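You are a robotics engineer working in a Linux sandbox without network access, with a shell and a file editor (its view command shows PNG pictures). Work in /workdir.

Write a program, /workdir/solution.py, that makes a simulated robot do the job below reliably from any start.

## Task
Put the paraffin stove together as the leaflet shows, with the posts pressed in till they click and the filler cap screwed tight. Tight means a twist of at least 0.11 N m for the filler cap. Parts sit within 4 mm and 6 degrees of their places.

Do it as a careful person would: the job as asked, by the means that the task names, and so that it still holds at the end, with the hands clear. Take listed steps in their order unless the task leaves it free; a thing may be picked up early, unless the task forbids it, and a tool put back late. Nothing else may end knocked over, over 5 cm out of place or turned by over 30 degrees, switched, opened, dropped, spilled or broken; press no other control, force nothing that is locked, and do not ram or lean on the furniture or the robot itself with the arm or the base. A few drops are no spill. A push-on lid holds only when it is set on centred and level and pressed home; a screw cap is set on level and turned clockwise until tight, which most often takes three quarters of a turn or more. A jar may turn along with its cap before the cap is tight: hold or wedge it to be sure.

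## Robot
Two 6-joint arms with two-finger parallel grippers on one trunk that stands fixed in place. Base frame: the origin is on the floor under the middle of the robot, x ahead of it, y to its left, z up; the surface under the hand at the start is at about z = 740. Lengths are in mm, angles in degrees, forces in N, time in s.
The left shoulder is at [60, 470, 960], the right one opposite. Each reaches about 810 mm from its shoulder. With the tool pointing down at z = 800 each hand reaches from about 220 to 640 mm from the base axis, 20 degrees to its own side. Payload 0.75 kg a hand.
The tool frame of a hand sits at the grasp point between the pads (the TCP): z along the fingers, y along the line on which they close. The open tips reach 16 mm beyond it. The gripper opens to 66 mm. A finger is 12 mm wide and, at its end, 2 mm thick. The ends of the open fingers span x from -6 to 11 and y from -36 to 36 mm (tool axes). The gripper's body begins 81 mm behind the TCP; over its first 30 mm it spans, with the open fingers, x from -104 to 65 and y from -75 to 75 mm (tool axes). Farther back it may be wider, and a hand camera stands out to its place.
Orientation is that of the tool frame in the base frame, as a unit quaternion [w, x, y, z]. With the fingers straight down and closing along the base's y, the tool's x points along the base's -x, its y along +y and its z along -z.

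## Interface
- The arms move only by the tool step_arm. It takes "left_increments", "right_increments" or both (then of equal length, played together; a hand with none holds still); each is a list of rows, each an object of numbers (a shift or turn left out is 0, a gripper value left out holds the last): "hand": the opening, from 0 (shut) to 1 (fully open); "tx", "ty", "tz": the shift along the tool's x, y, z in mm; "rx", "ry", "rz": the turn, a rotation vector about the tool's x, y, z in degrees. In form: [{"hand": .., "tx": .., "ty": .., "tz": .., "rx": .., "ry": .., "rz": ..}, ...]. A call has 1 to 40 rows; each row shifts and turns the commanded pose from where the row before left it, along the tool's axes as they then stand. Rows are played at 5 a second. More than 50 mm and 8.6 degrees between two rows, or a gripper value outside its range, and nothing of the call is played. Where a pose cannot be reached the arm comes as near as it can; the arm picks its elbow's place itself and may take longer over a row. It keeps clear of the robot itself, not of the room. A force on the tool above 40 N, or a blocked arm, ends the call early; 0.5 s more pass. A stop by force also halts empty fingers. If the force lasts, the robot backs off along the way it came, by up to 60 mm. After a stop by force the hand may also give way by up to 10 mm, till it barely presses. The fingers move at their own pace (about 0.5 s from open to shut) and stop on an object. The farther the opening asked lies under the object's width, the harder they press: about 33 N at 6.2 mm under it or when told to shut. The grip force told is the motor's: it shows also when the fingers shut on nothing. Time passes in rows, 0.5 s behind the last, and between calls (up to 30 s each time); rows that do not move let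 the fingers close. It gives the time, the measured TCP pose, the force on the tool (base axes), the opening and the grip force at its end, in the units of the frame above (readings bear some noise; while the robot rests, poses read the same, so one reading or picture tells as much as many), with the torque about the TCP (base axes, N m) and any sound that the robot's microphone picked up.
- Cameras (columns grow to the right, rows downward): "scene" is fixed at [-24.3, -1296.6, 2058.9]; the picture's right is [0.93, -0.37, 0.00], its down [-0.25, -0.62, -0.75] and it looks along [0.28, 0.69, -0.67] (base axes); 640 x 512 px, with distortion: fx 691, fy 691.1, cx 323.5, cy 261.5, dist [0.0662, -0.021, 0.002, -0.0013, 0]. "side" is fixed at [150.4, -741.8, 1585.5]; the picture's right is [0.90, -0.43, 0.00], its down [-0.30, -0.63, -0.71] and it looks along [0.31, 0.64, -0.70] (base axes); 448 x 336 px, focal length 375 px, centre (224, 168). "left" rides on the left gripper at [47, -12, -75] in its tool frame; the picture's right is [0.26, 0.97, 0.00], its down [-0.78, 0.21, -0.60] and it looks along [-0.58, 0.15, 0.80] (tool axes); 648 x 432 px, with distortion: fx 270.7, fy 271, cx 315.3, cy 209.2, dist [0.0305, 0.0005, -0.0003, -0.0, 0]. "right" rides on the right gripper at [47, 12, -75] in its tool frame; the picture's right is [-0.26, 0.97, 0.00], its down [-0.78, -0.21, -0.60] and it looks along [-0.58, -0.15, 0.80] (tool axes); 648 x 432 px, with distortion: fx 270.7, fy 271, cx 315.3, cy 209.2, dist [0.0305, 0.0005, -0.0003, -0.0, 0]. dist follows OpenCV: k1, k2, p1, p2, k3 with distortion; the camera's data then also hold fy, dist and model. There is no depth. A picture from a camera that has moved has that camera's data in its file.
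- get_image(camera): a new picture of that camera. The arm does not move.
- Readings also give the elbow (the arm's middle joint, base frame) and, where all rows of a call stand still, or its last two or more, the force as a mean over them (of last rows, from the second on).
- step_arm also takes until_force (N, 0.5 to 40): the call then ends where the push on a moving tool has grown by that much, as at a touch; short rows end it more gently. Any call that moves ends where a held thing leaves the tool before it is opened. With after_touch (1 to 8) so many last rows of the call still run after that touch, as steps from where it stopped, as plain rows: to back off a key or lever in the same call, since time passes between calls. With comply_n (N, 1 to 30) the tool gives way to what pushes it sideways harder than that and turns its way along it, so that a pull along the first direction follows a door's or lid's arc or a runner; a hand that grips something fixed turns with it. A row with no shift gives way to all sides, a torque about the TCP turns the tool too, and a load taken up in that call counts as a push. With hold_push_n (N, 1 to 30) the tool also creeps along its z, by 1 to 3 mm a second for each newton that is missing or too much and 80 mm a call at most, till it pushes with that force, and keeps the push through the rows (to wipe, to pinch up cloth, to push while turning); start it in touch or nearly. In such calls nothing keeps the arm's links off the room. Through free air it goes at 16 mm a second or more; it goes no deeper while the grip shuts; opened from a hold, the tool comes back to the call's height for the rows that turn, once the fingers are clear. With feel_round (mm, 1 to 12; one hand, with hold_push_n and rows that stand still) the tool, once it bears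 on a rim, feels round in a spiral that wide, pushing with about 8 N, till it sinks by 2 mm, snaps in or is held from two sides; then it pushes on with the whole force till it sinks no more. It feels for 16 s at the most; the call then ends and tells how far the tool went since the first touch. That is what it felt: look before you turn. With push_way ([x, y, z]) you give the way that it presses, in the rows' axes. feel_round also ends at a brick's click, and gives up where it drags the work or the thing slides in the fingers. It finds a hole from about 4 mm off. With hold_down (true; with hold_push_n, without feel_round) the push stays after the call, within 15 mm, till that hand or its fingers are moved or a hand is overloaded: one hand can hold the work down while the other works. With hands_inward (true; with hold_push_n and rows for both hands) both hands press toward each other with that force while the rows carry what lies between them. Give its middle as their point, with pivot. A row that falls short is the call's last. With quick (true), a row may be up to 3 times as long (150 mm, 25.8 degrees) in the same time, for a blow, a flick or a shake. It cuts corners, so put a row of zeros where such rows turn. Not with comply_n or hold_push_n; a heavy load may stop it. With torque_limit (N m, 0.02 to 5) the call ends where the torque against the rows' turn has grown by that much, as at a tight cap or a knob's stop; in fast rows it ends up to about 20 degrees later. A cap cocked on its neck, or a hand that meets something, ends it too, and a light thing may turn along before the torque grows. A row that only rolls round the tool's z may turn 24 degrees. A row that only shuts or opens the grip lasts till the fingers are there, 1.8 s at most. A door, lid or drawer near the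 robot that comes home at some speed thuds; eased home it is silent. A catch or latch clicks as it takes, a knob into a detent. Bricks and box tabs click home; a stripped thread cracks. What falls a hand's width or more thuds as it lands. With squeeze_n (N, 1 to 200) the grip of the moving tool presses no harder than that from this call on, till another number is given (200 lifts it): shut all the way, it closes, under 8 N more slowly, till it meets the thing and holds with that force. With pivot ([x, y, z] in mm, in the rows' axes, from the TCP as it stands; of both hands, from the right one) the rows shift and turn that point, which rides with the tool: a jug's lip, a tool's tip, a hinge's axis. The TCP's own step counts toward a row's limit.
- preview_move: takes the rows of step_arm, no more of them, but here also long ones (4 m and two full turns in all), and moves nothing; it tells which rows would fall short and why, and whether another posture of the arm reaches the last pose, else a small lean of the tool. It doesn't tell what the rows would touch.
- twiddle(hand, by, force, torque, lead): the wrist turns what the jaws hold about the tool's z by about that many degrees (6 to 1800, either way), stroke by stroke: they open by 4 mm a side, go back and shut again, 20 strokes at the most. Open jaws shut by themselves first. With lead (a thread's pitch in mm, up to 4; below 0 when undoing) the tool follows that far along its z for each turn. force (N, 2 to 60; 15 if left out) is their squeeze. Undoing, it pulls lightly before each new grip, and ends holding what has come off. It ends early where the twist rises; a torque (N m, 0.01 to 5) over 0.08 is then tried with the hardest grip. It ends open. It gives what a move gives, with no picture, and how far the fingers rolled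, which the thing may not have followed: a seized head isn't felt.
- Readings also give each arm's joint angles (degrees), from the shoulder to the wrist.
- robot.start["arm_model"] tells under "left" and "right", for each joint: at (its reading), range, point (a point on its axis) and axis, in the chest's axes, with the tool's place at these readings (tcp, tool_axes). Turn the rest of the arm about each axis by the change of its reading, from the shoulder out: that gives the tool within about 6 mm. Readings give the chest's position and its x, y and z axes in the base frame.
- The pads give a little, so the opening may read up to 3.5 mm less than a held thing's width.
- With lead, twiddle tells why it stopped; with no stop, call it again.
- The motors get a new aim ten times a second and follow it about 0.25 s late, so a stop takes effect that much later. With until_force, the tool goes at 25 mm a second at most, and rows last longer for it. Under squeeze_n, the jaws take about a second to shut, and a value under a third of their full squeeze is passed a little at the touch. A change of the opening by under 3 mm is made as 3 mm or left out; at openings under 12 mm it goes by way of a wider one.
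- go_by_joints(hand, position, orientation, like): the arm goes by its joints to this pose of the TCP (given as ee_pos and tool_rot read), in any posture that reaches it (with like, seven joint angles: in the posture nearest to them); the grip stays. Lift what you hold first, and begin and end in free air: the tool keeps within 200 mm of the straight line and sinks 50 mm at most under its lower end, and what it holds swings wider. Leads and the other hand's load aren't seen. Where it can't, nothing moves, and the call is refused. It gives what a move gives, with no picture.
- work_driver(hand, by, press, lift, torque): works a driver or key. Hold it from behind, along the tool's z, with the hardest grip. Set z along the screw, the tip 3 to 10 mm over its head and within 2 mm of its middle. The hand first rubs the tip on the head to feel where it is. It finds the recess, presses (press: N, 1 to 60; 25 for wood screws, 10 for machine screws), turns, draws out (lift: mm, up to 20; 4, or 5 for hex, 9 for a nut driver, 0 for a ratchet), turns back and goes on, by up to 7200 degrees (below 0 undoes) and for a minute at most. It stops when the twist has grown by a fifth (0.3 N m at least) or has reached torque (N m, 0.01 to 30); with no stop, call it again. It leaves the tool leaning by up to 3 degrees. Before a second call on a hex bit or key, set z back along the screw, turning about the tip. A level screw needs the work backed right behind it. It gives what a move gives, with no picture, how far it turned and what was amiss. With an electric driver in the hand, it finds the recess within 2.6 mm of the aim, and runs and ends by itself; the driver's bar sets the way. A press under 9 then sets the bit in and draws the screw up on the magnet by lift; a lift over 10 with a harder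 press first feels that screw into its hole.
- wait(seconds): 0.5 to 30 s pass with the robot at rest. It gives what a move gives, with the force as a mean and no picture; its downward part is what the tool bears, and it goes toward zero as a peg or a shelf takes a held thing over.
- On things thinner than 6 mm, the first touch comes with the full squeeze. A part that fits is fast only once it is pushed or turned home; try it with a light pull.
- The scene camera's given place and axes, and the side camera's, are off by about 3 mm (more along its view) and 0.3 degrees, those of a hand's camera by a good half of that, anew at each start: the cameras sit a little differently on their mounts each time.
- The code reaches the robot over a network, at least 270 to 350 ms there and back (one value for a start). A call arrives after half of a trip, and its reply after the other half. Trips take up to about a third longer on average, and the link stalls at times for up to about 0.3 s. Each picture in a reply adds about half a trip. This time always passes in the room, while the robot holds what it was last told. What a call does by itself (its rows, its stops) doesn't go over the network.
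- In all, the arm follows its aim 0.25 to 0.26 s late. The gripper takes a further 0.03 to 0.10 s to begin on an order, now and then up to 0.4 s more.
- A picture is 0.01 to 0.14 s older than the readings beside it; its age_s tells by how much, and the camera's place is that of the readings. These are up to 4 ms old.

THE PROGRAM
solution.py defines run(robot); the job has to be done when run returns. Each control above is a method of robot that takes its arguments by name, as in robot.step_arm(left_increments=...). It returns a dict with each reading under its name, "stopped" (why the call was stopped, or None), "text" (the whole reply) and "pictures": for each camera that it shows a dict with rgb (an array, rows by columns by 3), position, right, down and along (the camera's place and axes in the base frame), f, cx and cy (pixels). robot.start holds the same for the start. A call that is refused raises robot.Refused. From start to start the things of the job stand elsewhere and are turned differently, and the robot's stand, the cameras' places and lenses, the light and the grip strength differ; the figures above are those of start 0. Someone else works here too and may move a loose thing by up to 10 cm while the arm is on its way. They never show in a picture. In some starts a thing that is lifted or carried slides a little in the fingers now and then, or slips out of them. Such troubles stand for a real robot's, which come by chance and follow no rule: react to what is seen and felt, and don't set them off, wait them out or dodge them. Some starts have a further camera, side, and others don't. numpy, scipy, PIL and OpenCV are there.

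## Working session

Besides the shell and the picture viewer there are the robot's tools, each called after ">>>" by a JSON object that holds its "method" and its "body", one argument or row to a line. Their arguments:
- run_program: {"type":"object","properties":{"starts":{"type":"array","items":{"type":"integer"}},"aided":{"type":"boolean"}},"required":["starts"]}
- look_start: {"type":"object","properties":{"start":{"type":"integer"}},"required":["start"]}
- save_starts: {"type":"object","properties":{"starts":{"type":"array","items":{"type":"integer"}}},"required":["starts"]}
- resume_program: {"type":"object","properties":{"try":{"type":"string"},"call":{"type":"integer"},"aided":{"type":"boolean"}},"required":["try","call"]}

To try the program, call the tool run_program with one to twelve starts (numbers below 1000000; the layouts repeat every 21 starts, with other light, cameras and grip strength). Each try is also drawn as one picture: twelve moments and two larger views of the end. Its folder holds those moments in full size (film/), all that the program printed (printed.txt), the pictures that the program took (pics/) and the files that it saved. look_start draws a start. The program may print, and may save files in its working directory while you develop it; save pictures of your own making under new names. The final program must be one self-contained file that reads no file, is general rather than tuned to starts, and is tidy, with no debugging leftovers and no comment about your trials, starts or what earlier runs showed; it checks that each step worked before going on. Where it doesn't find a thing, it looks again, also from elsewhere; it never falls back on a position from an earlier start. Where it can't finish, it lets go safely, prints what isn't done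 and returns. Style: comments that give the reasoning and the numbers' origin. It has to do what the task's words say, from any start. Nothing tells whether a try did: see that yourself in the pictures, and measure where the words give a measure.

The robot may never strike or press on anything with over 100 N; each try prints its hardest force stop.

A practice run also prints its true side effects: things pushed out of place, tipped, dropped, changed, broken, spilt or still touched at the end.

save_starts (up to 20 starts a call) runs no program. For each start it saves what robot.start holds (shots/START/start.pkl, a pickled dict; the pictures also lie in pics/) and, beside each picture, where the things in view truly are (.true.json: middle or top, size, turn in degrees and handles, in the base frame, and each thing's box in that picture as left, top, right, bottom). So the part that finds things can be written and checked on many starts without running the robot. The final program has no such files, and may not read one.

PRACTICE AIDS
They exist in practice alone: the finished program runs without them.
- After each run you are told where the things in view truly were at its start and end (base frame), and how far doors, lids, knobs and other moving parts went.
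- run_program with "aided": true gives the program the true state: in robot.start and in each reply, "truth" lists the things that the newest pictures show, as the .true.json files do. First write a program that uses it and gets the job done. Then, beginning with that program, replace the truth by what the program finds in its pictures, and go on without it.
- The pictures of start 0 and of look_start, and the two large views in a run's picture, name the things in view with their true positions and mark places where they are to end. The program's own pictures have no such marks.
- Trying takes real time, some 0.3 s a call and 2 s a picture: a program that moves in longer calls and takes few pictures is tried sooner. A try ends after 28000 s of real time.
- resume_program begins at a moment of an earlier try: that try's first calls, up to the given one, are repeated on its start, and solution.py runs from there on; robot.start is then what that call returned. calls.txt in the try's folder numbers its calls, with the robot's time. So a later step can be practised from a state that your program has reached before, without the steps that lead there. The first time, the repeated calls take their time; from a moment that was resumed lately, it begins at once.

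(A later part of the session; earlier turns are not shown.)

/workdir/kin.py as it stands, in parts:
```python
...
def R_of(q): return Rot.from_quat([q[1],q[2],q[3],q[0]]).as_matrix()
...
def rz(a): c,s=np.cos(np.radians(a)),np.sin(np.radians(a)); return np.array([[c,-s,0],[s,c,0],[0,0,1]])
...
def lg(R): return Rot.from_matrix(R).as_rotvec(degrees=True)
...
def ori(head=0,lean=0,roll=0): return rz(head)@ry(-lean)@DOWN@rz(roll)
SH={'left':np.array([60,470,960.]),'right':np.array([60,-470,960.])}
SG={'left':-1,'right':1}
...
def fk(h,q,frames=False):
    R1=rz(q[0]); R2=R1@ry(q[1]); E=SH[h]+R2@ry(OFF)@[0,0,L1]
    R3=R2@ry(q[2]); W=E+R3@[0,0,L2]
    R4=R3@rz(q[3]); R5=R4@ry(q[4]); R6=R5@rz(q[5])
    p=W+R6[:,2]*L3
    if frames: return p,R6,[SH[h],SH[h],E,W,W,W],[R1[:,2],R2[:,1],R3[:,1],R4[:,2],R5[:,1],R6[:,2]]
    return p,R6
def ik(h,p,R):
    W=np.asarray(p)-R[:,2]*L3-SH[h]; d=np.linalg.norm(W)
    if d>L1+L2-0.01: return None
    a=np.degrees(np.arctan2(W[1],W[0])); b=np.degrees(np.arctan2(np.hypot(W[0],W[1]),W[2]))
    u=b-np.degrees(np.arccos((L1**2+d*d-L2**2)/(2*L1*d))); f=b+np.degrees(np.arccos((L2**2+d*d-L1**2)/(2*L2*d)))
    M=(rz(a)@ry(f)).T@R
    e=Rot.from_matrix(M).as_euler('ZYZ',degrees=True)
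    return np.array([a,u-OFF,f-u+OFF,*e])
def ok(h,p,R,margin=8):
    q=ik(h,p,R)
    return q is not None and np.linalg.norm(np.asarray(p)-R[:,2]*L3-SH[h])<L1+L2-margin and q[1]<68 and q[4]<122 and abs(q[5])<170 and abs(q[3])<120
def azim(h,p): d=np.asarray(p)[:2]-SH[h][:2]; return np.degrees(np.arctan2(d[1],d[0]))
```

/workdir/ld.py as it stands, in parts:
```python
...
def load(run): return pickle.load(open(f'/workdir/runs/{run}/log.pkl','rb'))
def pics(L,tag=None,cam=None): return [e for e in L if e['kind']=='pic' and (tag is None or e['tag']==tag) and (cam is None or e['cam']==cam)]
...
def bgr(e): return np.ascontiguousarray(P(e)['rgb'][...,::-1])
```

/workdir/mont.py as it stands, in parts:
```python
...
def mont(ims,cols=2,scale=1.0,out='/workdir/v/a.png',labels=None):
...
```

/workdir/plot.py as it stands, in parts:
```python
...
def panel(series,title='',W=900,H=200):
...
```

```bash
cd /workdir && cat vis0.py ld.py mont.py lib_true.py plot.py; cat solution.py; ls runs; ls start0 start0/pics
```

```text
import numpy as np,cv2
from kin import *
from scipy.optimize import least_squares
np.set_printoptions(precision=2,suppress=True,linewidth=200)
class Cam:
    def __init__(s,p):
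        s.rgb=p['rgb']; s.im=p['rgb'].astype(np.float32)
        s.f=np.array([p['f'],p.get('fy',p['f'])]); s.c=np.array([p['cx'],p['cy']]); s.k=np.array(p.get('dist',np.zeros(5)),float)
        U,_,V=np.linalg.svd(np.array([p['right'],p['down'],p['along']],float).T); s.R=U@V; s.t=np.array(p['position'],float)
        s.K=np.array([[s.f[0],0,s.c[0]],[0,s.f[1],s.c[1]],[0,0,1]])
    def px(s,X):
        x=X[...,0]/X[...,2]; y=X[...,1]/X[...,2]; r=x*x+y*y; k=s.k
        g=1+r*(k[0]+r*(k[1]+r*k[4]))
        return np.stack([x*g+2*k[2]*x*y+k[3]*(r+2*x*x),y*g+k[2]*(r+2*y*y)+2*k[3]*x*y],-1)*s.f+s.c
    def proj(s,P,R=None,t=None):
        R=s.R if R is None else R; t=s.t if t is None else t
        return s.px((np.asarray(P,float)-t)@R)
    def rays(s,uv):
        x=cv2.undistortPoints(np.asarray(uv,float).reshape(-1,1,2),s.K,s.k)[:,0]
        d=np.c_[x,np.ones(len(x))]; return d/np.linalg.norm(d,axis=1)[:,None]
    def plane(s,uv,z):
        d=s.rays(uv)@s.R.T; return s.t+d*((z-s.t[2])/d[:,2])[:,None]
def samp(im,uv):
    uv=np.asarray(uv,np.float32)
    return cv2.remap(im,uv[...,0],uv[...,1],cv2.INTER_LINEAR,borderMode=cv2.BORDER_REPLICATE)
def circ(c,r,n=24,a0=0,a1=360):
    a=np.radians(np.linspace(a0,a1,n,endpoint=False)); return np.asarray(c,float)+r*np.c_[np.cos(a),np.sin(a),0*a]
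def draw(im,uv,S,col=(0,0,255),closed=False):
    for u in np.asarray(uv).reshape(-1,2):
        if np.all(np.abs(u)<5000): cv2.circle(im,(int((u[0]+.5)*S*16-8),int((u[1]+.5)*S*16-8)),16,col,-1,cv2.LINE_AA,4)
def big(c,S): return cv2.resize(np.ascontiguousarray(c.rgb[...,::-1]),None,fx=S,fy=S,interpolation=cv2.INTER_CUBIC)
def edge(im,uv,n,reach,sign=1):
    s=np.arange(-reach-1,reach+1.01,.25)
    pr=samp(im,uv[:,None]+s[None,:,None]*n[:,None])
    g=(pr[:,4:]-pr[:,:-4])*sign; s=s[2:-2]
    g=cv2.GaussianBlur(g,(9,1),1.5)
    i=np.clip(g.argmax(1),1,len(s)-2); k=np.arange(len(uv))
    a,b,c=g[k,i-1],g[k,i],g[k,i+1]
    return s[i]+.25*np.clip(.5*(a-c)/np.minimum(a-2*b+c,-1e-6),-1,1),b
def normals(uv,cen):
    t=np.roll(uv,-1,0)-np.roll(uv,1,0); n=np.c_[t[:,1],-t[:,0]]; n/=np.linalg.norm(n,axis=1)[:,None]
    return n*np.sign(((uv-cen)*n).sum(1))[:,None]
def tube_blobs(c):
    im=c.im; y=np.minimum(im[...,0],im[...,1]*1.3)-im[...,2]*1.3
    m=((y>45)&(im[...,0]>110)&(im[...,1]>0.62*im[...,0])&(im[...,1]<0.92*im[...,0])).astype(np.uint8)
    m=cv2.morphologyEx(m,cv2.MORPH_CLOSE,np.ones((3,3)))
    cs,_=cv2.findContours(m,cv2.RETR_EXTERNAL,cv2.CHAIN_APPROX_NONE); out=[]
    for k in cs:
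        h=cv2.convexHull(k); A=cv2.contourArea(h)
        if 40<A<2500: M=cv2.moments(h); out.append([M['m10']/A,M['m01']/A,A])
    return np.array(out)
import pickle,numpy as np,cv2
from mont import mont
def load(run): return pickle.load(open(f'/workdir/runs/{run}/log.pkl','rb'))
def pics(L,tag=None,cam=None): return [e for e in L if e['kind']=='pic' and (tag is None or e['tag']==tag) and (cam is None or e['cam']==cam)]
def P(e): return e['r']['pictures'][e['cam']]
def bgr(e): return np.ascontiguousarray(P(e)['rgb'][...,::-1])
import sys,cv2,numpy as np
def mont(ims,cols=2,scale=1.0,out='/workdir/v/a.png',labels=None):
    ims=[cv2.imread(i) if isinstance(i,str) else i for i in ims]
    ims=[cv2.resize(i,None,fx=scale,fy=scale,interpolation=cv2.INTER_CUBIC if scale>1 else cv2.INTER_AREA) for i in ims]
    h=max(i.shape[0] for i in ims);w=max(i.shape[1] for i in ims)
    rows=(len(ims)+cols-1)//cols
    M=np.zeros((rows*h,cols*w,3),np.uint8)
    for k,i in enumerate(ims):
        y,x=k//cols*h,k%cols*w
        M[y:y+i.shape[0],x:x+i.shape[1]]=i if i.ndim==3 else i[...,None]
        if labels: cv2.putText(M,str(labels[k]),(x+4,y+16),0,0.5,(0,255,255),1)
    cv2.imwrite(out,M)
if __name__=='__main__':
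    f=sys.argv[3:]
    mont(f,int(sys.argv[1]),float(sys.argv[2]),labels=[x.split('/')[-1] for x in f])
import json,glob,pickle,numpy as np
def truth(i):
    out=[]
    for f in glob.glob(f'/workdir/shots/{i}/pics/*.true.json'):
        for t in json.load(open(f))['things']:
            if not any(o['name']==t['name'] and o['centre']==t['centre'] for o in out): out.append(t)
    return out
def start(i): return pickle.load(open(f'/workdir/shots/{i}/start.pkl','rb'))
import cv2,numpy as np
COL=[(255,0,0),(0,0,255),(0,150,0),(0,140,255),(160,0,160),(150,150,0),(90,90,90),(0,0,0)]
def panel(series,title='',W=900,H=200):
    im=np.full((H,W,3),255,np.uint8)
    X=np.concatenate([s[0] for s in series]);Y=np.concatenate([s[1] for s in series])
    x0,x1,y0,y1=np.nanmin(X),np.nanmax(X)+1e-9,np.nanmin(Y),np.nanmax(Y)+1e-9
    fx=lambda x:int(50+(x-x0)/(x1-x0)*(W-60)); fy=lambda y:int(H-18-(y-y0)/(y1-y0)*(H-34))
    for y in np.linspace(y0,y1,5): cv2.line(im,(50,fy(y)),(W,fy(y)),(225,)*3); cv2.putText(im,f'{y:.2f}',(0,fy(y)+4),0,.38,(0,0,0))
    for x in np.linspace(x0,x1,8)[:-1]: cv2.putText(im,f'{x:.1f}',(fx(x),H-3),0,.38,(0,0,0))
    for k,s in enumerate(series):
        p=[(fx(x),fy(y)) for x,y in zip(s[0],s[1]) if np.isfinite(y)]
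        if len(s)<3: cv2.polylines(im,[np.int32(p)],False,COL[k%8],1,cv2.LINE_AA)
        for u in p: cv2.circle(im,u,2,COL[k%8],-1)
    cv2.putText(im,title,(55,12),0,.45,(0,0,0)); return im
import sys; sys.path.insert(0,'/workdir')
from dev import *
def run(robot):
    d=Dev(robot); T={t['name']:np.array(t['centre']) for t in robot.start['truth']}
    T['wicks']=np.mean([t['centre'] for t in robot.start['truth'] if t['name']=='wick'],0)
    try: go(d,T)
    finally: d.save()
def go(d,T):
    rng=np.random.default_rng(int(T['stove tank'][0]))
    tank=T['stove tank']*[1,1,0]+[0,0,830]
    def look(h,target,dh,lean,dist,roll=0,tag='',off=16,zmin=900,rep=False):
        p,R=view(h,target,azim(h,target)+dh,lean,dist,roll,off)
        if not ok(h,p,R,12) or p[2]<zmin or ik(h,p,R)[4]<15 or abs(ik(h,p,R)[3])>70: return False
        d.send(h,p,R,still=3); d.pic(h,tag); d.take(d.r.wait(seconds=.5),'wait',h=h)
        if rep:
            q=ik(h,p,R)
            for sg in (1,-1):
                q2=q+sg*np.array([2,-4,3,5,-5,6])
                d.send(h,*fk(h,q2)); d.send(h,p,R,still=3); d.pic(h,tag); d.take(d.r.wait(seconds=.5),'wait',h=h)
        return True
    d.send('right',[330,-380,1000],ori(20,0)); d.send('left',[330,380,1000],ori(-20,0))
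    for h in ('left','right'):
        for o in (1,.5,.15,0,1): d.send(h,*d.cmd[h],hand=o,still=4); d.pic(h,'finger')
        n=0
        while n<20:
            n+=look(h,tank+rng.uniform(-25,25,3)*[1,1,0],rng.uniform(-35,35),rng.uniform(0,50),rng.uniform(170,330),rng.uniform(-50,50),'tank',off=rng.uniform(14,24),rep=n%7==3)
        d.send(h,[330,380*np.sign(SH[h][1]),1000],ori(0,0))
        d.pic('scene','scene'); d.pic('side','scene')
        for n in (['drip plate','wicks','post'] if h=='left' else ['heat jacket','wide sleeve','narrow sleeve','flame spreader','pot support']):
            for dh,lean,dist in ((0,0,250),(20,25,230),(-20,35,260)):
                look(h,T[n]+([0,-30,20] if n=='post' else 0),dh,lean,dist+(40 if n in('wicks','post') else 0),0,n,zmin=915 if n in('wicks','post') else 865)
            d.send(h,d.cmd[h][0]+[0,0,30],d.cmd[h][1])
        d.send(h,[330,380*np.sign(SH[h][1]),1000],ori(0,0))
003_start2
004_start0
005_start0
006_start0
006_start1
007_start1
008_start1
009_start0
009_start3
009_start7
start0:
pics

start0/pics:
000_left.json
000_left.png
000_right.json
000_right.png
000_scene.json
000_scene.png
000_side.json
000_side.png
```

View /workdir/start0/pics/000_scene.png

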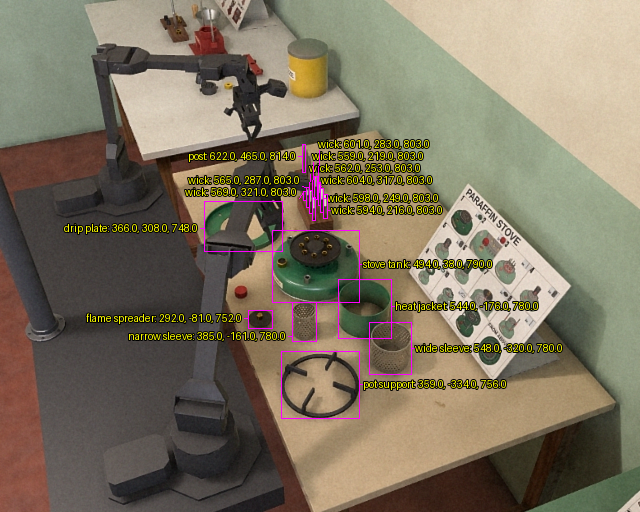

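```bash
cd /workdir && cat > t15.py <<'E'
from ld import *
L=load('009_start0')
ims=[bgr(e) for e in pics(L,'tank')[:2]]+[bgr(pics(L,t)[i]) for t,i in (('wicks',0),('wicks',1),('post',0),('drip plate',0))]
mont(ims,2,1.0)
print([ (e['tag'],e['cam']) for e in pics(L)])
E
python3 t15.py
```

```text
[('finger', 'left'), ('finger', 'left'), ('finger', 'left'), ('finger', 'left'), ('finger', 'left'), ('tank', 'left'), ('tank', 'left'), ('tank', 'left'), ('tank', 'left'), ('tank', 'left'), ('tank', 'left'), ('tank', 'left'), ('tank', 'left'), ('tank', 'left'), ('tank', 'left'), ('tank', 'left'), ('tank', 'left'), ('tank', 'left'), ('tank', 'left'), ('tank', 'left'), ('tank', 'left'), ('tank', 'left'), ('tank', 'left'), ('tank', 'left'), ('tank', 'left'), ('tank', 'left'), ('tank', 'left'), ('tank', 'left'), ('tank', 'left'), ('tank', 'left'), ('tank', 'left'), ('scene', 'scene'), ('scene', 'side'), ('drip plate', 'left'), ('drip plate', 'left'), ('drip plate', 'left'), ('wicks', 'left'), ('wicks', 'left'), ('wicks', 'left'), ('post', 'left'), ('post', 'left'), ('finger', 'right'), ('finger', 'right'), ('finger', 'right'), ('finger', 'right'), ('finger', 'right'), ('tank', 'right'), ('tank', 'right'), ('tank', 'right'), ('tank', 'right'), ('tank', 'right'), ('tank', 'right'), ('tank', 'right'), ('tank', 'right'), ('tank', 'right'), ('tank', 'right'), ('tank', 'right'), ('tank', 'right'), ('tank', 'right'), ('tank', 'right'), ('tank', 'right'), ('tank', 'right'), ('tank', 'right'), ('tank', 'right'), ('tank', 'right'), ('tank', 'right'), ('tank', 'right'), ('tank', 'right'), ('tank', 'right'), ('tank', 'right'), ('tank', 'right'), ('tank', 'right'), ('scene', 'scene'), ('scene', 'side'), ('heat jacket', 'right'), ('heat jacket', 'right'), ('heat jacket', 'right'), ('wide sleeve',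 'right'), ('wide sleeve', 'right'), ('wide sleeve', 'right'), ('narrow sleeve', 'right'), ('narrow sleeve', 'right'), ('narrow sleeve', 'right'), ('flame spreader', 'right'), ('flame spreader', 'right'), ('flame spreader', 'right'), ('pot support', 'right'), ('pot support', 'right'), ('pot support', 'right')]
```

View /workdir/v/a.png

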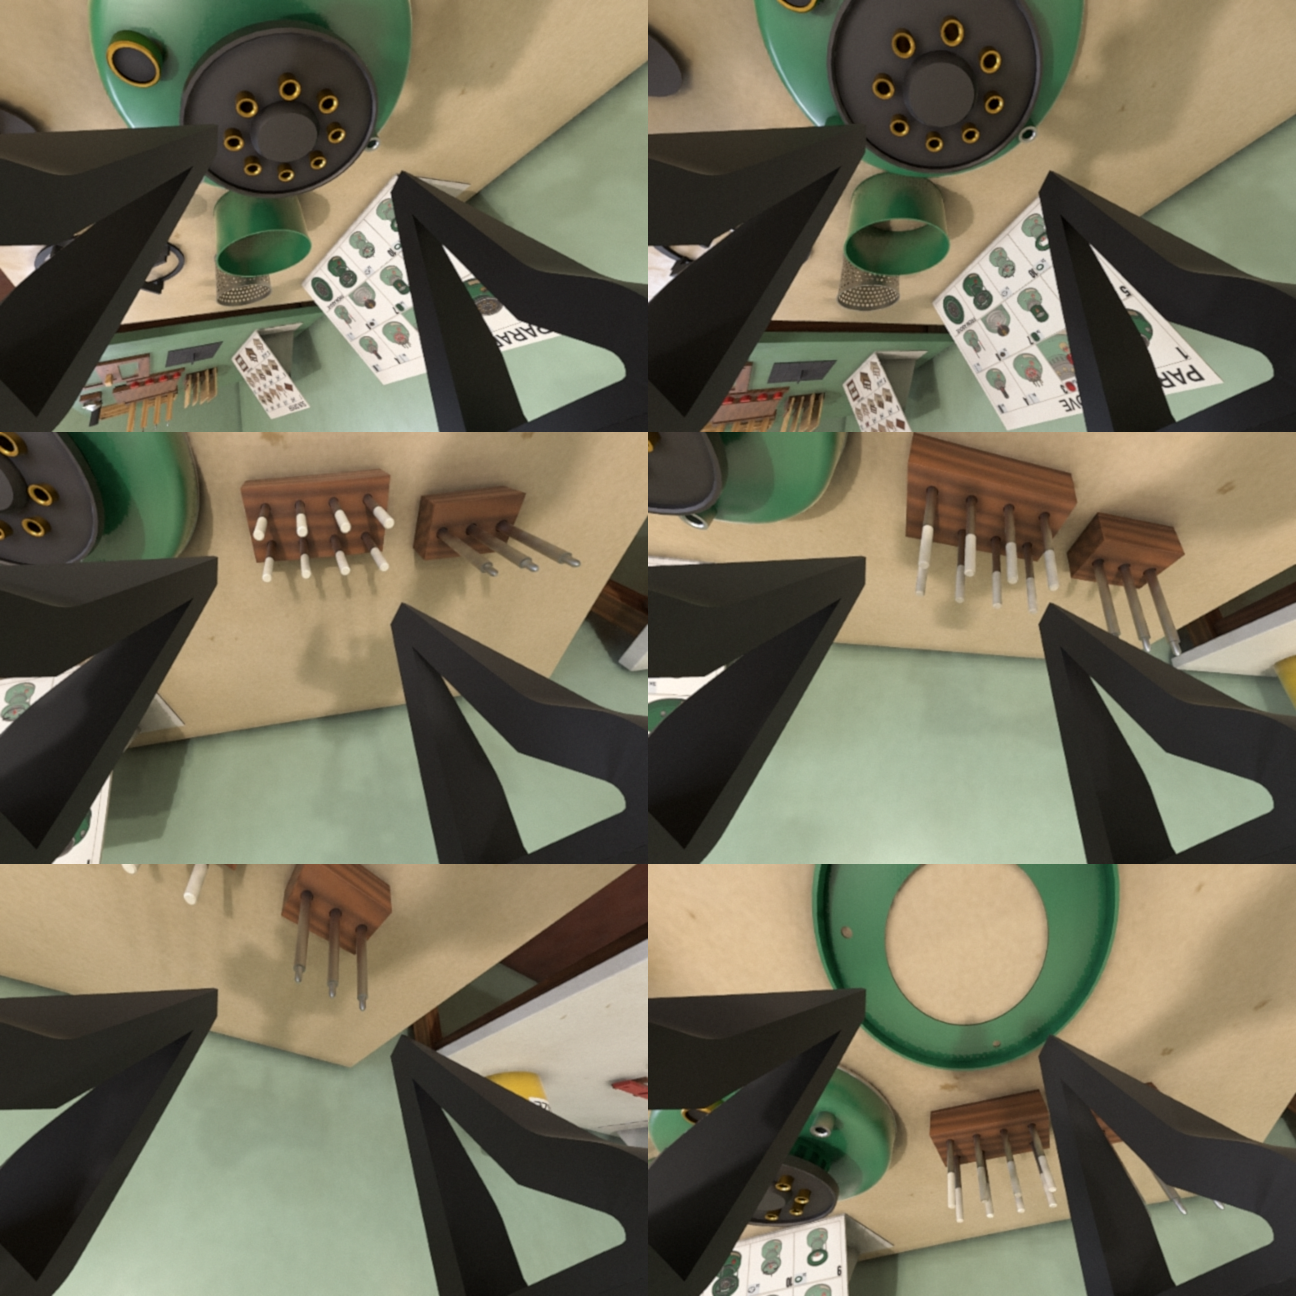

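```bash
cd /workdir && cat > t16.py <<'E'
from ld import *
from kin import *
from plot import panel
np.set_printoptions(precision=3,suppress=True,linewidth=200)
ims=[]
D=[]
for run in ('009_start0','009_start3','009_start7'):
  L=load(run)
  for e in L:
    if e['kind'] in('move',):
        h=e['h']; r=e['r']; p=np.array(r[h+'_ee_pos']); R=R_of(r[h+'_tool_rot'])
        q=ik(h,p,R); qc=ik(h,*e['cmd'][h])
        if q is None or qc is None: continue
        _,_,O,A=fk(h,q,True)
        F=np.array(r[h+'_ft_force']); M=np.array(r[h+'_wrist_torque'])
        tau=np.array([a@(M+np.cross(p-o,F)/1000) for o,a in zip(O,A)])
        D.append([*(q-qc),*tau,*q,len(run)+int(run[-1])+(h=='left')*100])
D=np.array(D)
for j in range(6):
    S=[(D[D[:,-1]==k,j],D[D[:,-1]==k,6+j],1) for k in np.unique(D[:,-1])]
    ims.append(panel(S,f'j{j}',W=600,H=260)); print(j,np.polyfit(D[:,j],D[:,6+j],1), 'Nm/rad',np.polyfit(D[:,j],D[:,6+j],1)[0]*57.3)
mont(ims,2)
print(L[5]['r']['text']); print(L[0]['r'].keys()); print(L[0]['r']['arm_model']['left'])
E
python3 t16.py
```

```text
0 [0.181 0.017] Nm/rad 10.37442479088328
1 [-0.074  0.268] Nm/rad -4.216564949301515
2 [ 1.168 -0.097] Nm/rad 66.901506960264
3 [-0.005  0.008] Nm/rad -0.3122930391759887
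4 [-0.405  0.017] Nm/rad -23.208313346852055
5 [ 0.001 -0.002] Nm/rad 0.032178313918381926
t: 10.5
left_ee_pos: [328.0, 381.8, 996.6]
left_tool_rot: [-0.003, 0.173, 0.985, 0.009]
left_ft_force: [-3.5, 0.6, -0.9]
left_mean force: [-2.64, 0.93, -1.22]
left_wrist_torque: [-0.03, -0.03, 0.02]
left_opening: 33.1
left_grasp_force: 0.0
left_joint angles: [19.0, -12.7, 0.0, 116.1, -1.1, 77.2, -0.8]
left_elbow: [53.0, 473.0, 1266.1]
right_ee_pos: [330.4, -380.0, 996.0]
right_tool_rot: [-0.008, -0.173, 0.985, 0.008]
right_ft_force: [1.5, 0.9, -0.7]
right_mean force: [2.23, 0.98, 0.18]
right_wrist_torque: [-0.02, 0.04, 0.02]
right_opening: 65.9
right_grasp_force: 0.1
right_joint angles: [17.7, -12.0, 0.0, 115.5, 1.1, 77.3, -2.6]
right_elbow: [56.0, -471.0, 1266.0]
left joints allow a turn about the tool's z of: [170.0, -170.0]
chest position: [-0.1, -0.2, 960.2]
chest axes: [[1.0, 0.0, 0.0], [0.0, 1.0, 0.0], [0.0, 0.0, 1.0]]
dict_keys(['stopped', 'text', 't', 'left_ee_pos', 'left_tool_rot', 'left_ft_force', 'left_wrist_torque', 'left_opening', 'left_grasp_force', 'left_joint angles', 'left_elbow', 'right_ee_pos', 'right_tool_rot', 'right_ft_force', 'right_wrist_torque', 'right_opening', 'right_grasp_force', 'right_joint angles', 'right_elbow', 'chest position', 'chest axes', 'truth', 'pictures', 'arm_model'])
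{'at': [-56.87, 0.59, 0.01, 90.93, -0.17, 89.52, -56.8], 'range': [[-175.0, 175.0], [-104.0, 70.0], [0.0, 0.0], [2.0, 178.0], [-175.0, 175.0], [-105.0, 126.0], [-175.0, 175.0]], 'point': [[60.0, 470.0, -48.1], [60.0, 470.0, 0.0], [60.0, 470.0, 0.0], [94.2, 522.5, 299.4], [203.5, 689.9, 294.1], [258.2, 773.6, 291.4], [256.9, 772.2, 186.7]], 'axis': [[0.0, 0.0, -1.0], [-0.8374, 0.5466, 0.0], [0.0, 0.0, 0.0], [-0.8374, 0.5466, 0.0], [-0.5464, -0.8371, 0.0265], [-0.8374, 0.5467, 0.003], [0.0124, 0.0135, 0.9998]], 'slides': [False, False, False, False, False, False, False], 'tcp': [255.8, 770.9, 91.7], 'tool_axes': [[-0.9999, -0.0018, 0.0117], [-0.0019, 0.9999, -0.0135], [-0.0116, -0.0135, -0.9998]]}
```

View /workdir/v/a.png

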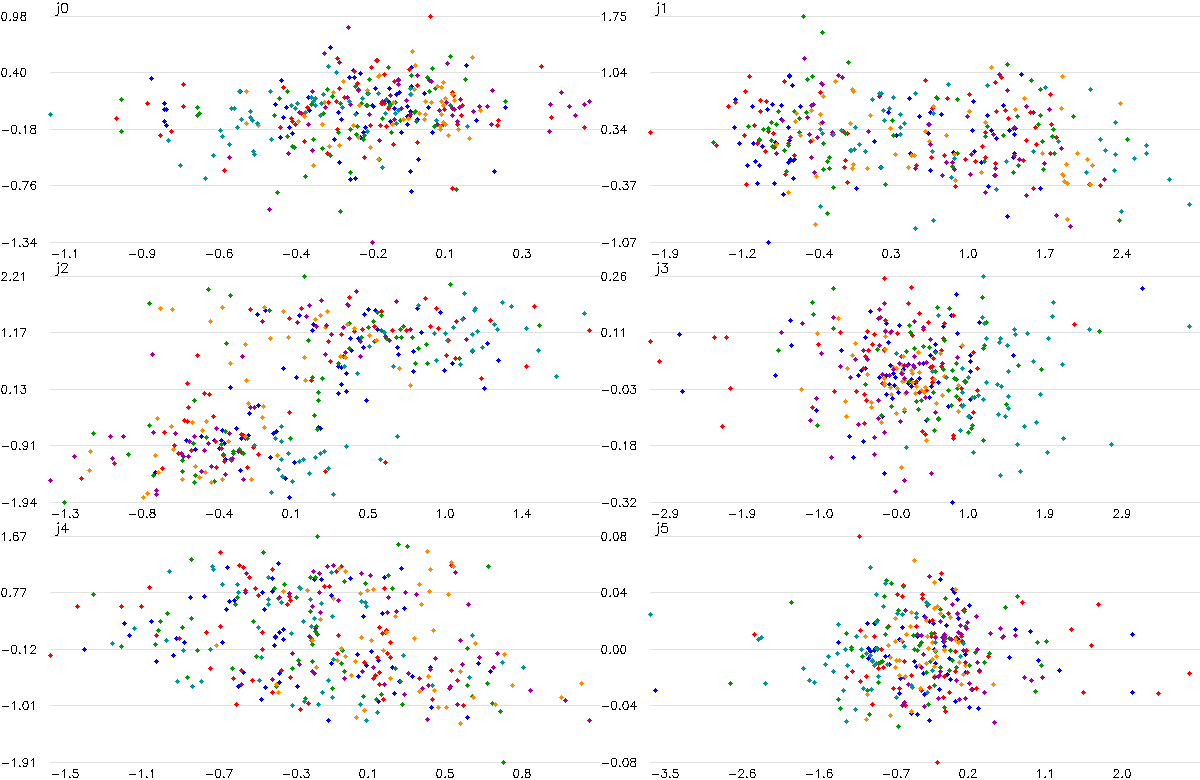

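```bash
cd /workdir && cat > solution.py <<'E'
import sys; sys.path.insert(0,'/workdir')
from dev import *
def quat(R): x,y,z,w=Rot.from_matrix(R).as_quat(); return [w,x,y,z]
def rows(h,q0,qs):
    out=[]; p0,R0=fk(h,q0)
    for q in qs:
        p,R=fk(h,q); d=R0.T@(p-p0); v=lg(R0.T@R)
        out.append(dict(zip(('tx','ty','tz','rx','ry','rz'),[*d,*v]))); p0,R0=p,R
    return out
def run(robot):
    rng=np.random.default_rng(1); LOG=[]
    qc={}
    def rec(r,kind,extra=None):
        LOG.append(dict(kind=kind,t=r['t'],qc=dict(qc),q={h:ik(h,r[h+'_ee_pos'],R_of(r[h+'_tool_rot'])) for h in SH},r={k:v for k,v in r.items() if k not in('pictures','truth')},extra=extra))
        if r['stopped']: print(kind,r['stopped'])
    for h in SH:
        p=np.array([400,330*np.sign(SH[h][1]),1020.]); R=ori(azim(h,p),15)
        r=robot.go_by_joints(hand=h,position=list(p),orientation=quat(R)); print(r['text'])
    for h in SH:
        p=np.array([400,330*np.sign(SH[h][1]),1020.]); qc[h]=ik(h,p,ori(azim(h,p),15))
    rec(r,'gbj')
    def move(tg,n,kind,hold=2):
        s=np.sin(np.pi/2*np.arange(1,n+1)/n)**2; s=np.r_[s,[1]*hold]
        inc={h+'_increments':rows(h,qc[h],[qc[h]+(tg[h]-qc[h])*k for k in s]) for h in SH}
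        r=robot.step_arm(**inc); qc.update(tg); rec(r,kind)
    for k in range(10):
        base={}
        for h in SH:
            while True:
                rad=rng.uniform(330,690); a=rng.uniform(0,28)*SG[h]; lean=rng.uniform(0,55); z=rng.uniform(925,990)
                p=SH[h]*[1,1,0]+rz(a)@[rad,0,z]; R=ori(a+rng.uniform(-8,8),lean,rng.uniform(-20,20))
                if ok(h,p,R,22) and ik(h,p,R)[4]>22 and p[0]<690 and (k%2 or rad>580): break
            base[h]=ik(h,p,R)
        move(base,22,'big')
        amp=np.array([.8,2.2,2.,2,2,2])
        for j in range(5):
            sg={h:rng.choice([-1,1],6) for h in SH} if j==0 else {h:-sg[h] if j%2 else sg[h] for h in SH}
            move({h:qc[h]+sg[h]*amp*(2.2 if j%2 or j==0 else .3) for h in SH},4,'small' if j%2 or j==0 else 'on')
            if j==2: rec(robot.wait(seconds=1),'wait')
        if k%3==0:
            for h in SH:
                r=robot.get_image(camera=h); p=r['pictures'][h]; LOG.append(dict(kind='pic',h=h,p={k:v for k,v in p.items() if k!='rgb'}))
            rec(robot.wait(seconds=.5),'wait')
    pickle.dump(LOG,open('log.pkl','wb'))
E
```

```text
(no output)
```

>>> {"method": "run_program", "body": {
  "starts": [0,3,7],
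  "aided": true
}}

```text
start 0: the program ran to its end; ended at 195 s after 84 calls; force stops 0; side effects: none; picture: runs/010_start0/film.png
truly, at the start (base frame, mm): stove tank middle [494.0, 38.0, 790.0], turned -94.0 degrees; wick middle [569.0, 321.0, 803.0], turned -96.0 degrees; wick middle [565.0, 287.0, 803.0], turned -96.0 degrees; wick middle [562.0, 253.0, 803.0], turned -96.0 degrees; wick middle [559.0, 219.0, 803.0], turned -96.0 degrees; wick middle [604.0, 317.0, 803.0], turned -96.0 degrees; wick middle [601.0, 283.0, 803.0], turned -96.0 degrees; wick middle [598.0, 249.0, 803.0], turned -96.0 degrees; wick middle [594.0, 216.0, 803.0], turned -96.0 degrees; narrow sleeve middle [385.0, -161.0, 780.0], turned -94.0 degrees; wide sleeve middle [548.0, -320.0, 780.0], turned -76.0 degrees; heat jacket middle [544.0, -176.0, 780.0], turned -90.0 degrees; flame spreader middle [292.0, -81.0, 752.0], turned -85.0 degrees; drip plate middle [366.0, 308.0, 748.0], turned -89.0 degrees; pot support middle [359.0, -334.0, 756.0], turned -92.0 degrees; post middle [622.0, 465.0, 814.0], turned -95.0 degrees
truly, at the end (base frame, mm): stove tank middle [494.0, 38.0, 790.0], turned -94.0 degrees; wick middle [569.0, 321.0, 803.0], turned -96.0 degrees; wick middle [565.0, 287.0, 803.0], turned -96.0 degrees; wick middle [562.0, 253.0, 803.0], turned -96.0 degrees; wick middle [559.0, 219.0, 803.0], turned -96.0 degrees; wick middle [604.0, 317.0, 803.0], turned -96.0 degrees; wick middle [601.0, 283.0, 803.0], turned -96.0 degrees; wick middle [598.0, 249.0, 803.0], turned -96.0 degrees; wick middle [594.0, 216.0, 803.0], turned -96.0 degrees; narrow sleeve middle [385.0, -161.0, 780.0], turned -94.0 degrees; wide sleeve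 middle [546.0, -320.0, 780.0], turned -76.0 degrees; heat jacket middle [544.0, -176.0, 780.0], turned -90.0 degrees; flame spreader middle [292.0, -81.0, 752.0], turned -85.0 degrees; drip plate middle [366.0, 308.0, 748.0], turned -89.0 degrees; pot support middle [359.0, -334.0, 756.0], turned -92.0 degrees; post middle [622.0, 465.0, 814.0], turned -95.0 degrees
t: 1.4
left_ee_pos: [401.0, 330.8, 1007.9]
left_tool_rot: [0.109, 0.188, 0.976, -0.023]
left_ft_force: [3.6, -1.1, 1.2]
left_wrist_torque: [0.0, 0.04, 0.01]
left_opening: 65.9
left_grasp_force: 0.0
left_joint angles: [22.1, -5.5, 0.0, 107.3, 0.2, 65.4, 0.2]
left_elbow: [88.0, 459.2, 1263.8]
right_ee_pos: [353.8, -10.4, 974.5]
right_tool_rot: [-0.004, -0.001, 1.0, -0.007]
right_ft_force: [0.2, 0.5, 0.4]
right_wrist_torque: [-0.05, 0.04, 0.03]
right_opening: 65.9
right_grasp_force: 0.0
right_joint angles: [57.4, 44.0, 0.0, 38.4, -0.1, 98.5, 57.3]
right_elbow: [195.1, -258.2, 1135.1]
chest position: [-0.0, 0.1, 960.2]
chest axes: [[1.0, 0.0, 0.0], [0.0, 1.0, 0.0], [0.0, 0.0, 1.0]]
t: 3.9
left_ee_pos: [400.6, 330.5, 1008.0]
left_tool_rot: [0.111, 0.189, 0.975, -0.023]
left_ft_force: [2.2, -0.5, 0.7]
left_wrist_torque: [0.02, 0.08, 0.01]
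left_opening: 65.9
left_grasp_force: 0.1
left_joint angles: [22.2, -5.7, 0.0, 107.5, 0.2, 65.2, 0.2]
left_elbow: [86.9, 459.0, 1264.1]
right_ee_pos: [400.2, -328.4, 1009.4]
right_tool_rot: [0.111, -0.191, 0.975, 0.023]
right_ft_force: [3.3, 1.9, 1.4]
right_wrist_torque: [-0.04, 0.08, 0.0]
right_opening: 65.9
right_grasp_force: 0.0
right_joint angles: [22.6, -5.7, 0.0, 107.3, 0.0, 65.4, 0.4]
right_elbow: [87.0, -459.1, 1263.9]
chest position: [-0.0, 0.1, 960.2]
chest axes: [[1.0, 0.0, 0.0], [0.0, 1.0, 0.0], [0.0, 0.0, 1.0]]

start 3: the program ran to its end; ended at 192 s after 84 calls; force stops 0; side effects: none; picture: runs/010_start3/film.png
truly, at the start (base frame, mm): stove tank middle [519.0, 25.0, 790.0], turned -88.0 degrees; wick middle [591.0, 290.0, 803.0], turned -76.0 degrees; wick middle [599.0, 257.0, 803.0], turned -76.0 degrees; wick middle [607.0, 224.0, 803.0], turned -76.0 degrees; wick middle [615.0, 191.0, 803.0], turned -76.0 degrees; wick middle [626.0, 299.0, 803.0], turned -76.0 degrees; wick middle [634.0, 266.0, 803.0], turned -76.0 degrees; wick middle [642.0, 233.0, 803.0], turned -76.0 degrees; wick middle [650.0, 200.0, 803.0], turned -76.0 degrees; narrow sleeve middle [317.0, -59.0, 780.0], turned -91.0 degrees; wide sleeve middle [565.0, -340.0, 780.0], turned -92.0 degrees; heat jacket middle [564.0, -189.0, 780.0], turned -95.0 degrees; flame spreader middle [352.0, -155.0, 752.0], turned -84.0 degrees; drip plate middle [407.0, 339.0, 748.0], turned -90.0 degrees; pot support middle [356.0, -313.0, 756.0], turned -84.0 degrees; post middle [630.0, 449.0, 814.0], turned -121.0 degrees
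truly, at the end (base frame, mm): stove tank middle [519.0, 25.0, 790.0], turned -88.0 degrees; wick middle [592.0, 291.0, 803.0], turned -75.0 degrees; wick middle [601.0, 258.0, 803.0], turned -75.0 degrees; wick middle [610.0, 226.0, 803.0], turned -75.0 degrees; wick middle [619.0, 193.0, 803.0], turned -75.0 degrees; wick middle [626.0, 301.0, 803.0], turned -75.0 degrees; wick middle [635.0, 268.0, 803.0], turned -75.0 degrees; wick middle [645.0, 235.0, 803.0], turned -75.0 degrees; wick middle [655.0, 206.0, 803.0], turned -71.0 degrees; narrow sleeve middle [317.0, -59.0, 780.0], turned -91.0 degrees; wide sleeve middle [565.0, -340.0, 780.0], turned -92.0 degrees; heat jacket middle [562.0, -189.0, 780.0], turned -96.0 degrees; flame spreader middle [352.0, -155.0, 752.0], turned -84.0 degrees; drip plate middle [407.0, 339.0, 748.0], turned -90.0 degrees; pot support middle [356.0, -313.0, 756.0], turned -84.0 degrees; post middle [630.0, 449.0, 814.0], turned -121.0 degrees
t: 1.3
left_ee_pos: [400.7, 328.9, 1009.6]
left_tool_rot: [0.109, 0.191, 0.975, -0.022]
left_ft_force: [4.3, -2.0, 0.8]
left_wrist_torque: [0.03, 0.06, -0.01]
left_opening: 66.1
left_grasp_force: 0.1
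left_joint angles: [22.5, -5.5, 0.0, 107.0, 0.0, 65.7, 0.3]
left_elbow: [88.1, 458.1, 1264.0]
right_ee_pos: [346.2, -74.3, 1038.2]
right_tool_rot: [-0.004, -0.001, 1.0, -0.005]
right_ft_force: [1.1, 1.1, 1.1]
right_wrist_torque: [-0.08, 0.02, 0.02]
right_opening: 66.1
right_grasp_force: 0.0
right_joint angles: [54.1, 28.1, 0.0, 53.9, 0.0, 98.7, 54.0]
right_elbow: [174.1, -312.9, 1195.8]
chest position: [0.1, -0.1, 960.0]
chest axes: [[1.0, 0.0, 0.0], [0.0, 1.0, 0.0], [0.0, 0.0, 1.0]]
t: 3.4
left_ee_pos: [400.7, 329.3, 1009.2]
left_tool_rot: [0.11, 0.191, 0.975, -0.023]
left_ft_force: [2.7, -1.8, 1.7]
left_wrist_torque: [0.04, 0.09, 0.04]
left_opening: 66.1
left_grasp_force: 0.0
left_joint angles: [22.4, -5.6, 0.0, 107.1, 0.0, 65.6, 0.2]
left_elbow: [88.1, 458.1, 1264.0]
right_ee_pos: [401.0, -328.5, 1008.5]
right_tool_rot: [0.109, -0.194, 0.975, 0.023]
right_ft_force: [3.5, 1.0, 0.2]
right_wrist_torque: [-0.06, 0.04, 0.02]
right_opening: 66.1
right_grasp_force: 0.0
right_joint angles: [22.5, -5.4, 0.0, 107.1, 0.1, 65.5, -0.1]
right_elbow: [89.1, -458.1, 1263.9]
chest position: [0.1, -0.1, 960.0]
chest axes: [[1.0, 0.0, 0.0], [0.0, 1.0, 0.0], [0.0, 0.0, 1.0]]

start 7: the program ran to its end; ended at 191 s after 84 calls; force stops 0; side effects: none; picture: runs/010_start7/film.png
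truly, at the start (base frame, mm): stove tank middle [513.0, 39.0, 790.0], turned -86.0 degrees; wick middle [585.0, 315.0, 803.0], turned -85.0 degrees; wick middle [588.0, 281.0, 803.0], turned -85.0 degrees; wick middle [591.0, 247.0, 803.0], turned -85.0 degrees; wick middle [594.0, 213.0, 803.0], turned -85.0 degrees; wick middle [620.0, 318.0, 803.0], turned -85.0 degrees; wick middle [624.0, 284.0, 803.0], turned -85.0 degrees; wick middle [627.0, 251.0, 803.0], turned -85.0 degrees; wick middle [630.0, 217.0, 803.0], turned -85.0 degrees; narrow sleeve middle [402.0, -189.0, 780.0], turned -70.0 degrees; wide sleeve middle [584.0, -339.0, 780.0], turned -97.0 degrees; heat jacket middle [568.0, -192.0, 780.0], turned -90.0 degrees; flame spreader middle [293.0, -142.0, 752.0], turned -116.0 degrees; drip plate middle [392.0, 369.0, 748.0], turned -98.0 degrees; pot support middle [362.0, -362.0, 756.0], turned -85.0 degrees; post middle [629.0, 455.0, 814.0], turned -105.0 degrees
truly, at the end (base frame, mm): stove tank middle [513.0, 39.0, 790.0], turned -86.0 degrees; wick middle [585.0, 315.0, 803.0], turned -85.0 degrees; wick middle [588.0, 281.0, 803.0], turned -85.0 degrees; wick middle [591.0, 247.0, 803.0], turned -85.0 degrees; wick middle [594.0, 213.0, 803.0], turned -85.0 degrees; wick middle [620.0, 318.0, 803.0], turned -85.0 degrees; wick middle [624.0, 284.0, 803.0], turned -85.0 degrees; wick middle [627.0, 251.0, 803.0], turned -85.0 degrees; wick middle [630.0, 217.0, 803.0], turned -85.0 degrees; narrow sleeve middle [402.0, -189.0, 780.0], turned -70.0 degrees; wide sleeve middle [584.0, -339.0, 780.0], turned -97.0 degrees; heat jacket middle [566.0, -193.0, 780.0], turned -91.0 degrees; flame spreader middle [293.0, -142.0, 752.0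], turned -116.0 degrees; drip plate middle [392.0, 369.0, 748.0], turned -98.0 degrees; pot support middle [362.0, -362.0, 756.0], turned -85.0 degrees; post middle [629.0, 455.0, 814.0], turned -105.0 degrees
t: 2.5
left_ee_pos: [401.6, 330.0, 1009.7]
left_tool_rot: [0.113, 0.192, 0.975, -0.022]
left_ft_force: [4.1, -1.0, 0.7]
left_wrist_torque: [0.04, 0.11, -0.01]
left_opening: 65.9
left_grasp_force: 0.0
left_joint angles: [22.3, -5.6, 0.0, 107.2, 0.0, 65.3, -0.1]
left_elbow: [88.2, 459.1, 1264.1]
right_ee_pos: [288.2, -33.6, 1061.5]
right_tool_rot: [-0.003, -0.001, 1.0, -0.006]
right_ft_force: [0.9, 1.4, 0.6]
right_wrist_torque: [-0.02, 0.02, -0.02]
right_opening: 65.9
right_grasp_force: 0.0
right_joint angles: [62.4, 30.7, 0.0, 45.0, 0.0, 105.1, 62.2]
right_elbow: [155.1, -289.0, 1186.9]
chest position: [-0.1, -0.2, 960.2]
chest axes: [[1.0, 0.0, 0.0], [0.0, 1.0, 0.0], [0.0, 0.0, 1.0]]
t: 4.7
left_ee_pos: [401.1, 329.7, 1009.4]
left_tool_rot: [0.113, 0.193, 0.974, -0.022]
left_ft_force: [3.0, -1.5, 0.2]
left_wrist_torque: [0.02, 0.05, -0.01]
left_opening: 65.9
left_grasp_force: 0.0
left_joint angles: [22.4, -5.7, 0.0, 107.3, -0.1, 65.2, 0.0]
left_elbow: [87.0, 459.0, 1264.1]
right_ee_pos: [401.6, -328.6, 1008.6]
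right_tool_rot: [0.11, -0.19, 0.975, 0.021]
right_ft_force: [4.2, 1.6, 0.3]
right_wrist_torque: [-0.03, 0.09, -0.03]
right_opening: 65.9
right_grasp_force: 0.1
right_joint angles: [22.6, -5.3, 0.0, 107.0, -0.2, 65.4, 0.5]
right_elbow: [89.2, -457.9, 1263.9]
chest position: [-0.1, -0.2, 960.2]
chest axes: [[1.0, 0.0, 0.0], [0.0, 1.0, 0.0], [0.0, 0.0, 1.0]]
```

```bash
cd /workdir && cat > t17.py <<'E'
from ld import *
from kin import *
from plot import panel
np.set_printoptions(precision=3,suppress=True,linewidth=200)
D=[]
for k,run in enumerate(('010_start0','010_start3','010_start7')):
  L=[e for e in load(run) if e['kind']!='pic']
  for a,e in zip(L,L[1:]):
    for hi,h in enumerate(SH):
        if e['kind']=='wait' or e['r'][h+'_ee_pos'][2]<890: continue
        q=e['q'][h]; p,R,O,A=fk(h,q,True)
        arm=lambda P,j:np.cross(P-O[j],[0,0,-1])@A[j]/1000
        D.append(dict(g=k*2+hi,kind=e['kind'],q=q,lag=q-e['qc'][h],dq=q-a['q'][h],dc=e['qc'][h]-a['qc'][h],lev=[[arm(P,j) for P in (O[2],O[3],p)] for j in range(6)]))
pickle.dump(D,open('v/fr.pkl','wb'))
g=np.array([d['g'] for d in D]); lag=np.array([d['lag'] for d in D]); dq=np.array([d['dq'] for d in D]); lev=np.array([d['lev'] for d in D]); kind=np.array([d['kind'] for d in D])
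ims=[]
for j in range(6):
    x=lev[:,j,2] if j in(1,2,4,3) else dq[:,j].clip(-6,6)
    S=[(x[(g==k)],lag[(g==k),j],1) for k in range(6)]
    ims.append(panel(S,f'j{j}',W=600,H=300))
mont(ims,2)
for j in range(6):
    s=np.sign(dq[:,j]); m=np.abs(dq[:,j])>.2
    X=np.c_[np.ones(len(s)),-s]
    if j in(1,2,4):
        f=lev[:,j,{1:slice(0,3),2:slice(1,3),4:slice(2,3)}[j]]; X=np.c_[X,f,-s[:,None]*f]
    w=np.linalg.lstsq(X[m],lag[m,j],rcond=None)[0]; r=lag[:,j]-X@w
    print(j,w,'sd',r[m].std(),[ (k,round(r[m&(kind==k)].std(),3),round((r*-s)[m&(kind==k)].mean(),3)) for k in('big','small','on')])
    print('   c',np.array([r[m&(g==k)].mean() for k in range(6)]),'b',np.array([(r*-s)[m&(g==k)].mean() for k in range(6)]))
E
python3 t17.py
```

```text
0 [0.004 0.108] sd 0.10372208954085098 [('big', np.float64(0.106), np.float64(-0.021)), ('small', np.float64(0.111), np.float64(0.011)), ('on', np.float64(0.077), np.float64(-0.008))]
   c [-0.025  0.004  0.009  0.017 -0.002 -0.001] b [ 0.001 -0.003 -0.019  0.005  0.012  0.006]
1 [ 0.026  1.007  1.088  1.626  0.624  2.744 -0.692 -0.061] sd 0.17316231554409062 [('big', np.float64(0.172), np.float64(0.013)), ('small', np.float64(0.184), np.float64(-0.001)), ('on', np.float64(0.156), np.float64(-0.006))]
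   c [ 0.029 -0.027 -0.054  0.05  -0.022  0.025] b [ 0.085 -0.078 -0.083  0.054 -0.038  0.06 ]
2 [-0.279  0.507  2.392  0.234 -0.32  -0.056] sd 0.26097547944075483 [('big', np.float64(0.254), np.float64(0.042)), ('small', np.float64(0.288), np.float64(0.008)), ('on', np.float64(0.216), np.float64(-0.038))]
   c [-0.047  0.002  0.024  0.038 -0.047  0.036] b [-0.028 -0.052 -0.03   0.005  0.043  0.06 ]
3 [-0.047  0.123] sd 0.28580364665637004 [('big', np.float64(0.302), np.float64(-0.027)), ('small', np.float64(0.283), np.float64(0.025)), ('on', np.float64(0.278), np.float64(-0.024))]
   c [-0.016  0.05  -0.048  0.048 -0.056  0.028] b [-0.001 -0.071  0.003  0.058  0.023 -0.013]
4 [-0.046  0.212  1.616 -0.242] sd 0.23939707790097567 [('big', np.float64(0.195), np.float64(0.047)), ('small', np.float64(0.255), np.float64(0.014)), ('on', np.float64(0.234), np.float64(-0.051))]
   c [ 0.03  -0.007  0.009 -0.034  0.074 -0.077] b [ 0.031  0.057  0.022 -0.053 -0.017 -0.039]
5 [0.008 0.173] sd 0.3273824233620796 [('big', np.float64(0.327), np.float64(0.021)), ('small', np.float64(0.338), np.float64(-0.005)), ('on', np.float64(0.301), np.float64(-0.005))]
   c [ 0.022 -0.097  0.091 -0.068  0.072 -0.032] b [-0.052  0.086 -0.077  0.031 -0.027  0.046]
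```

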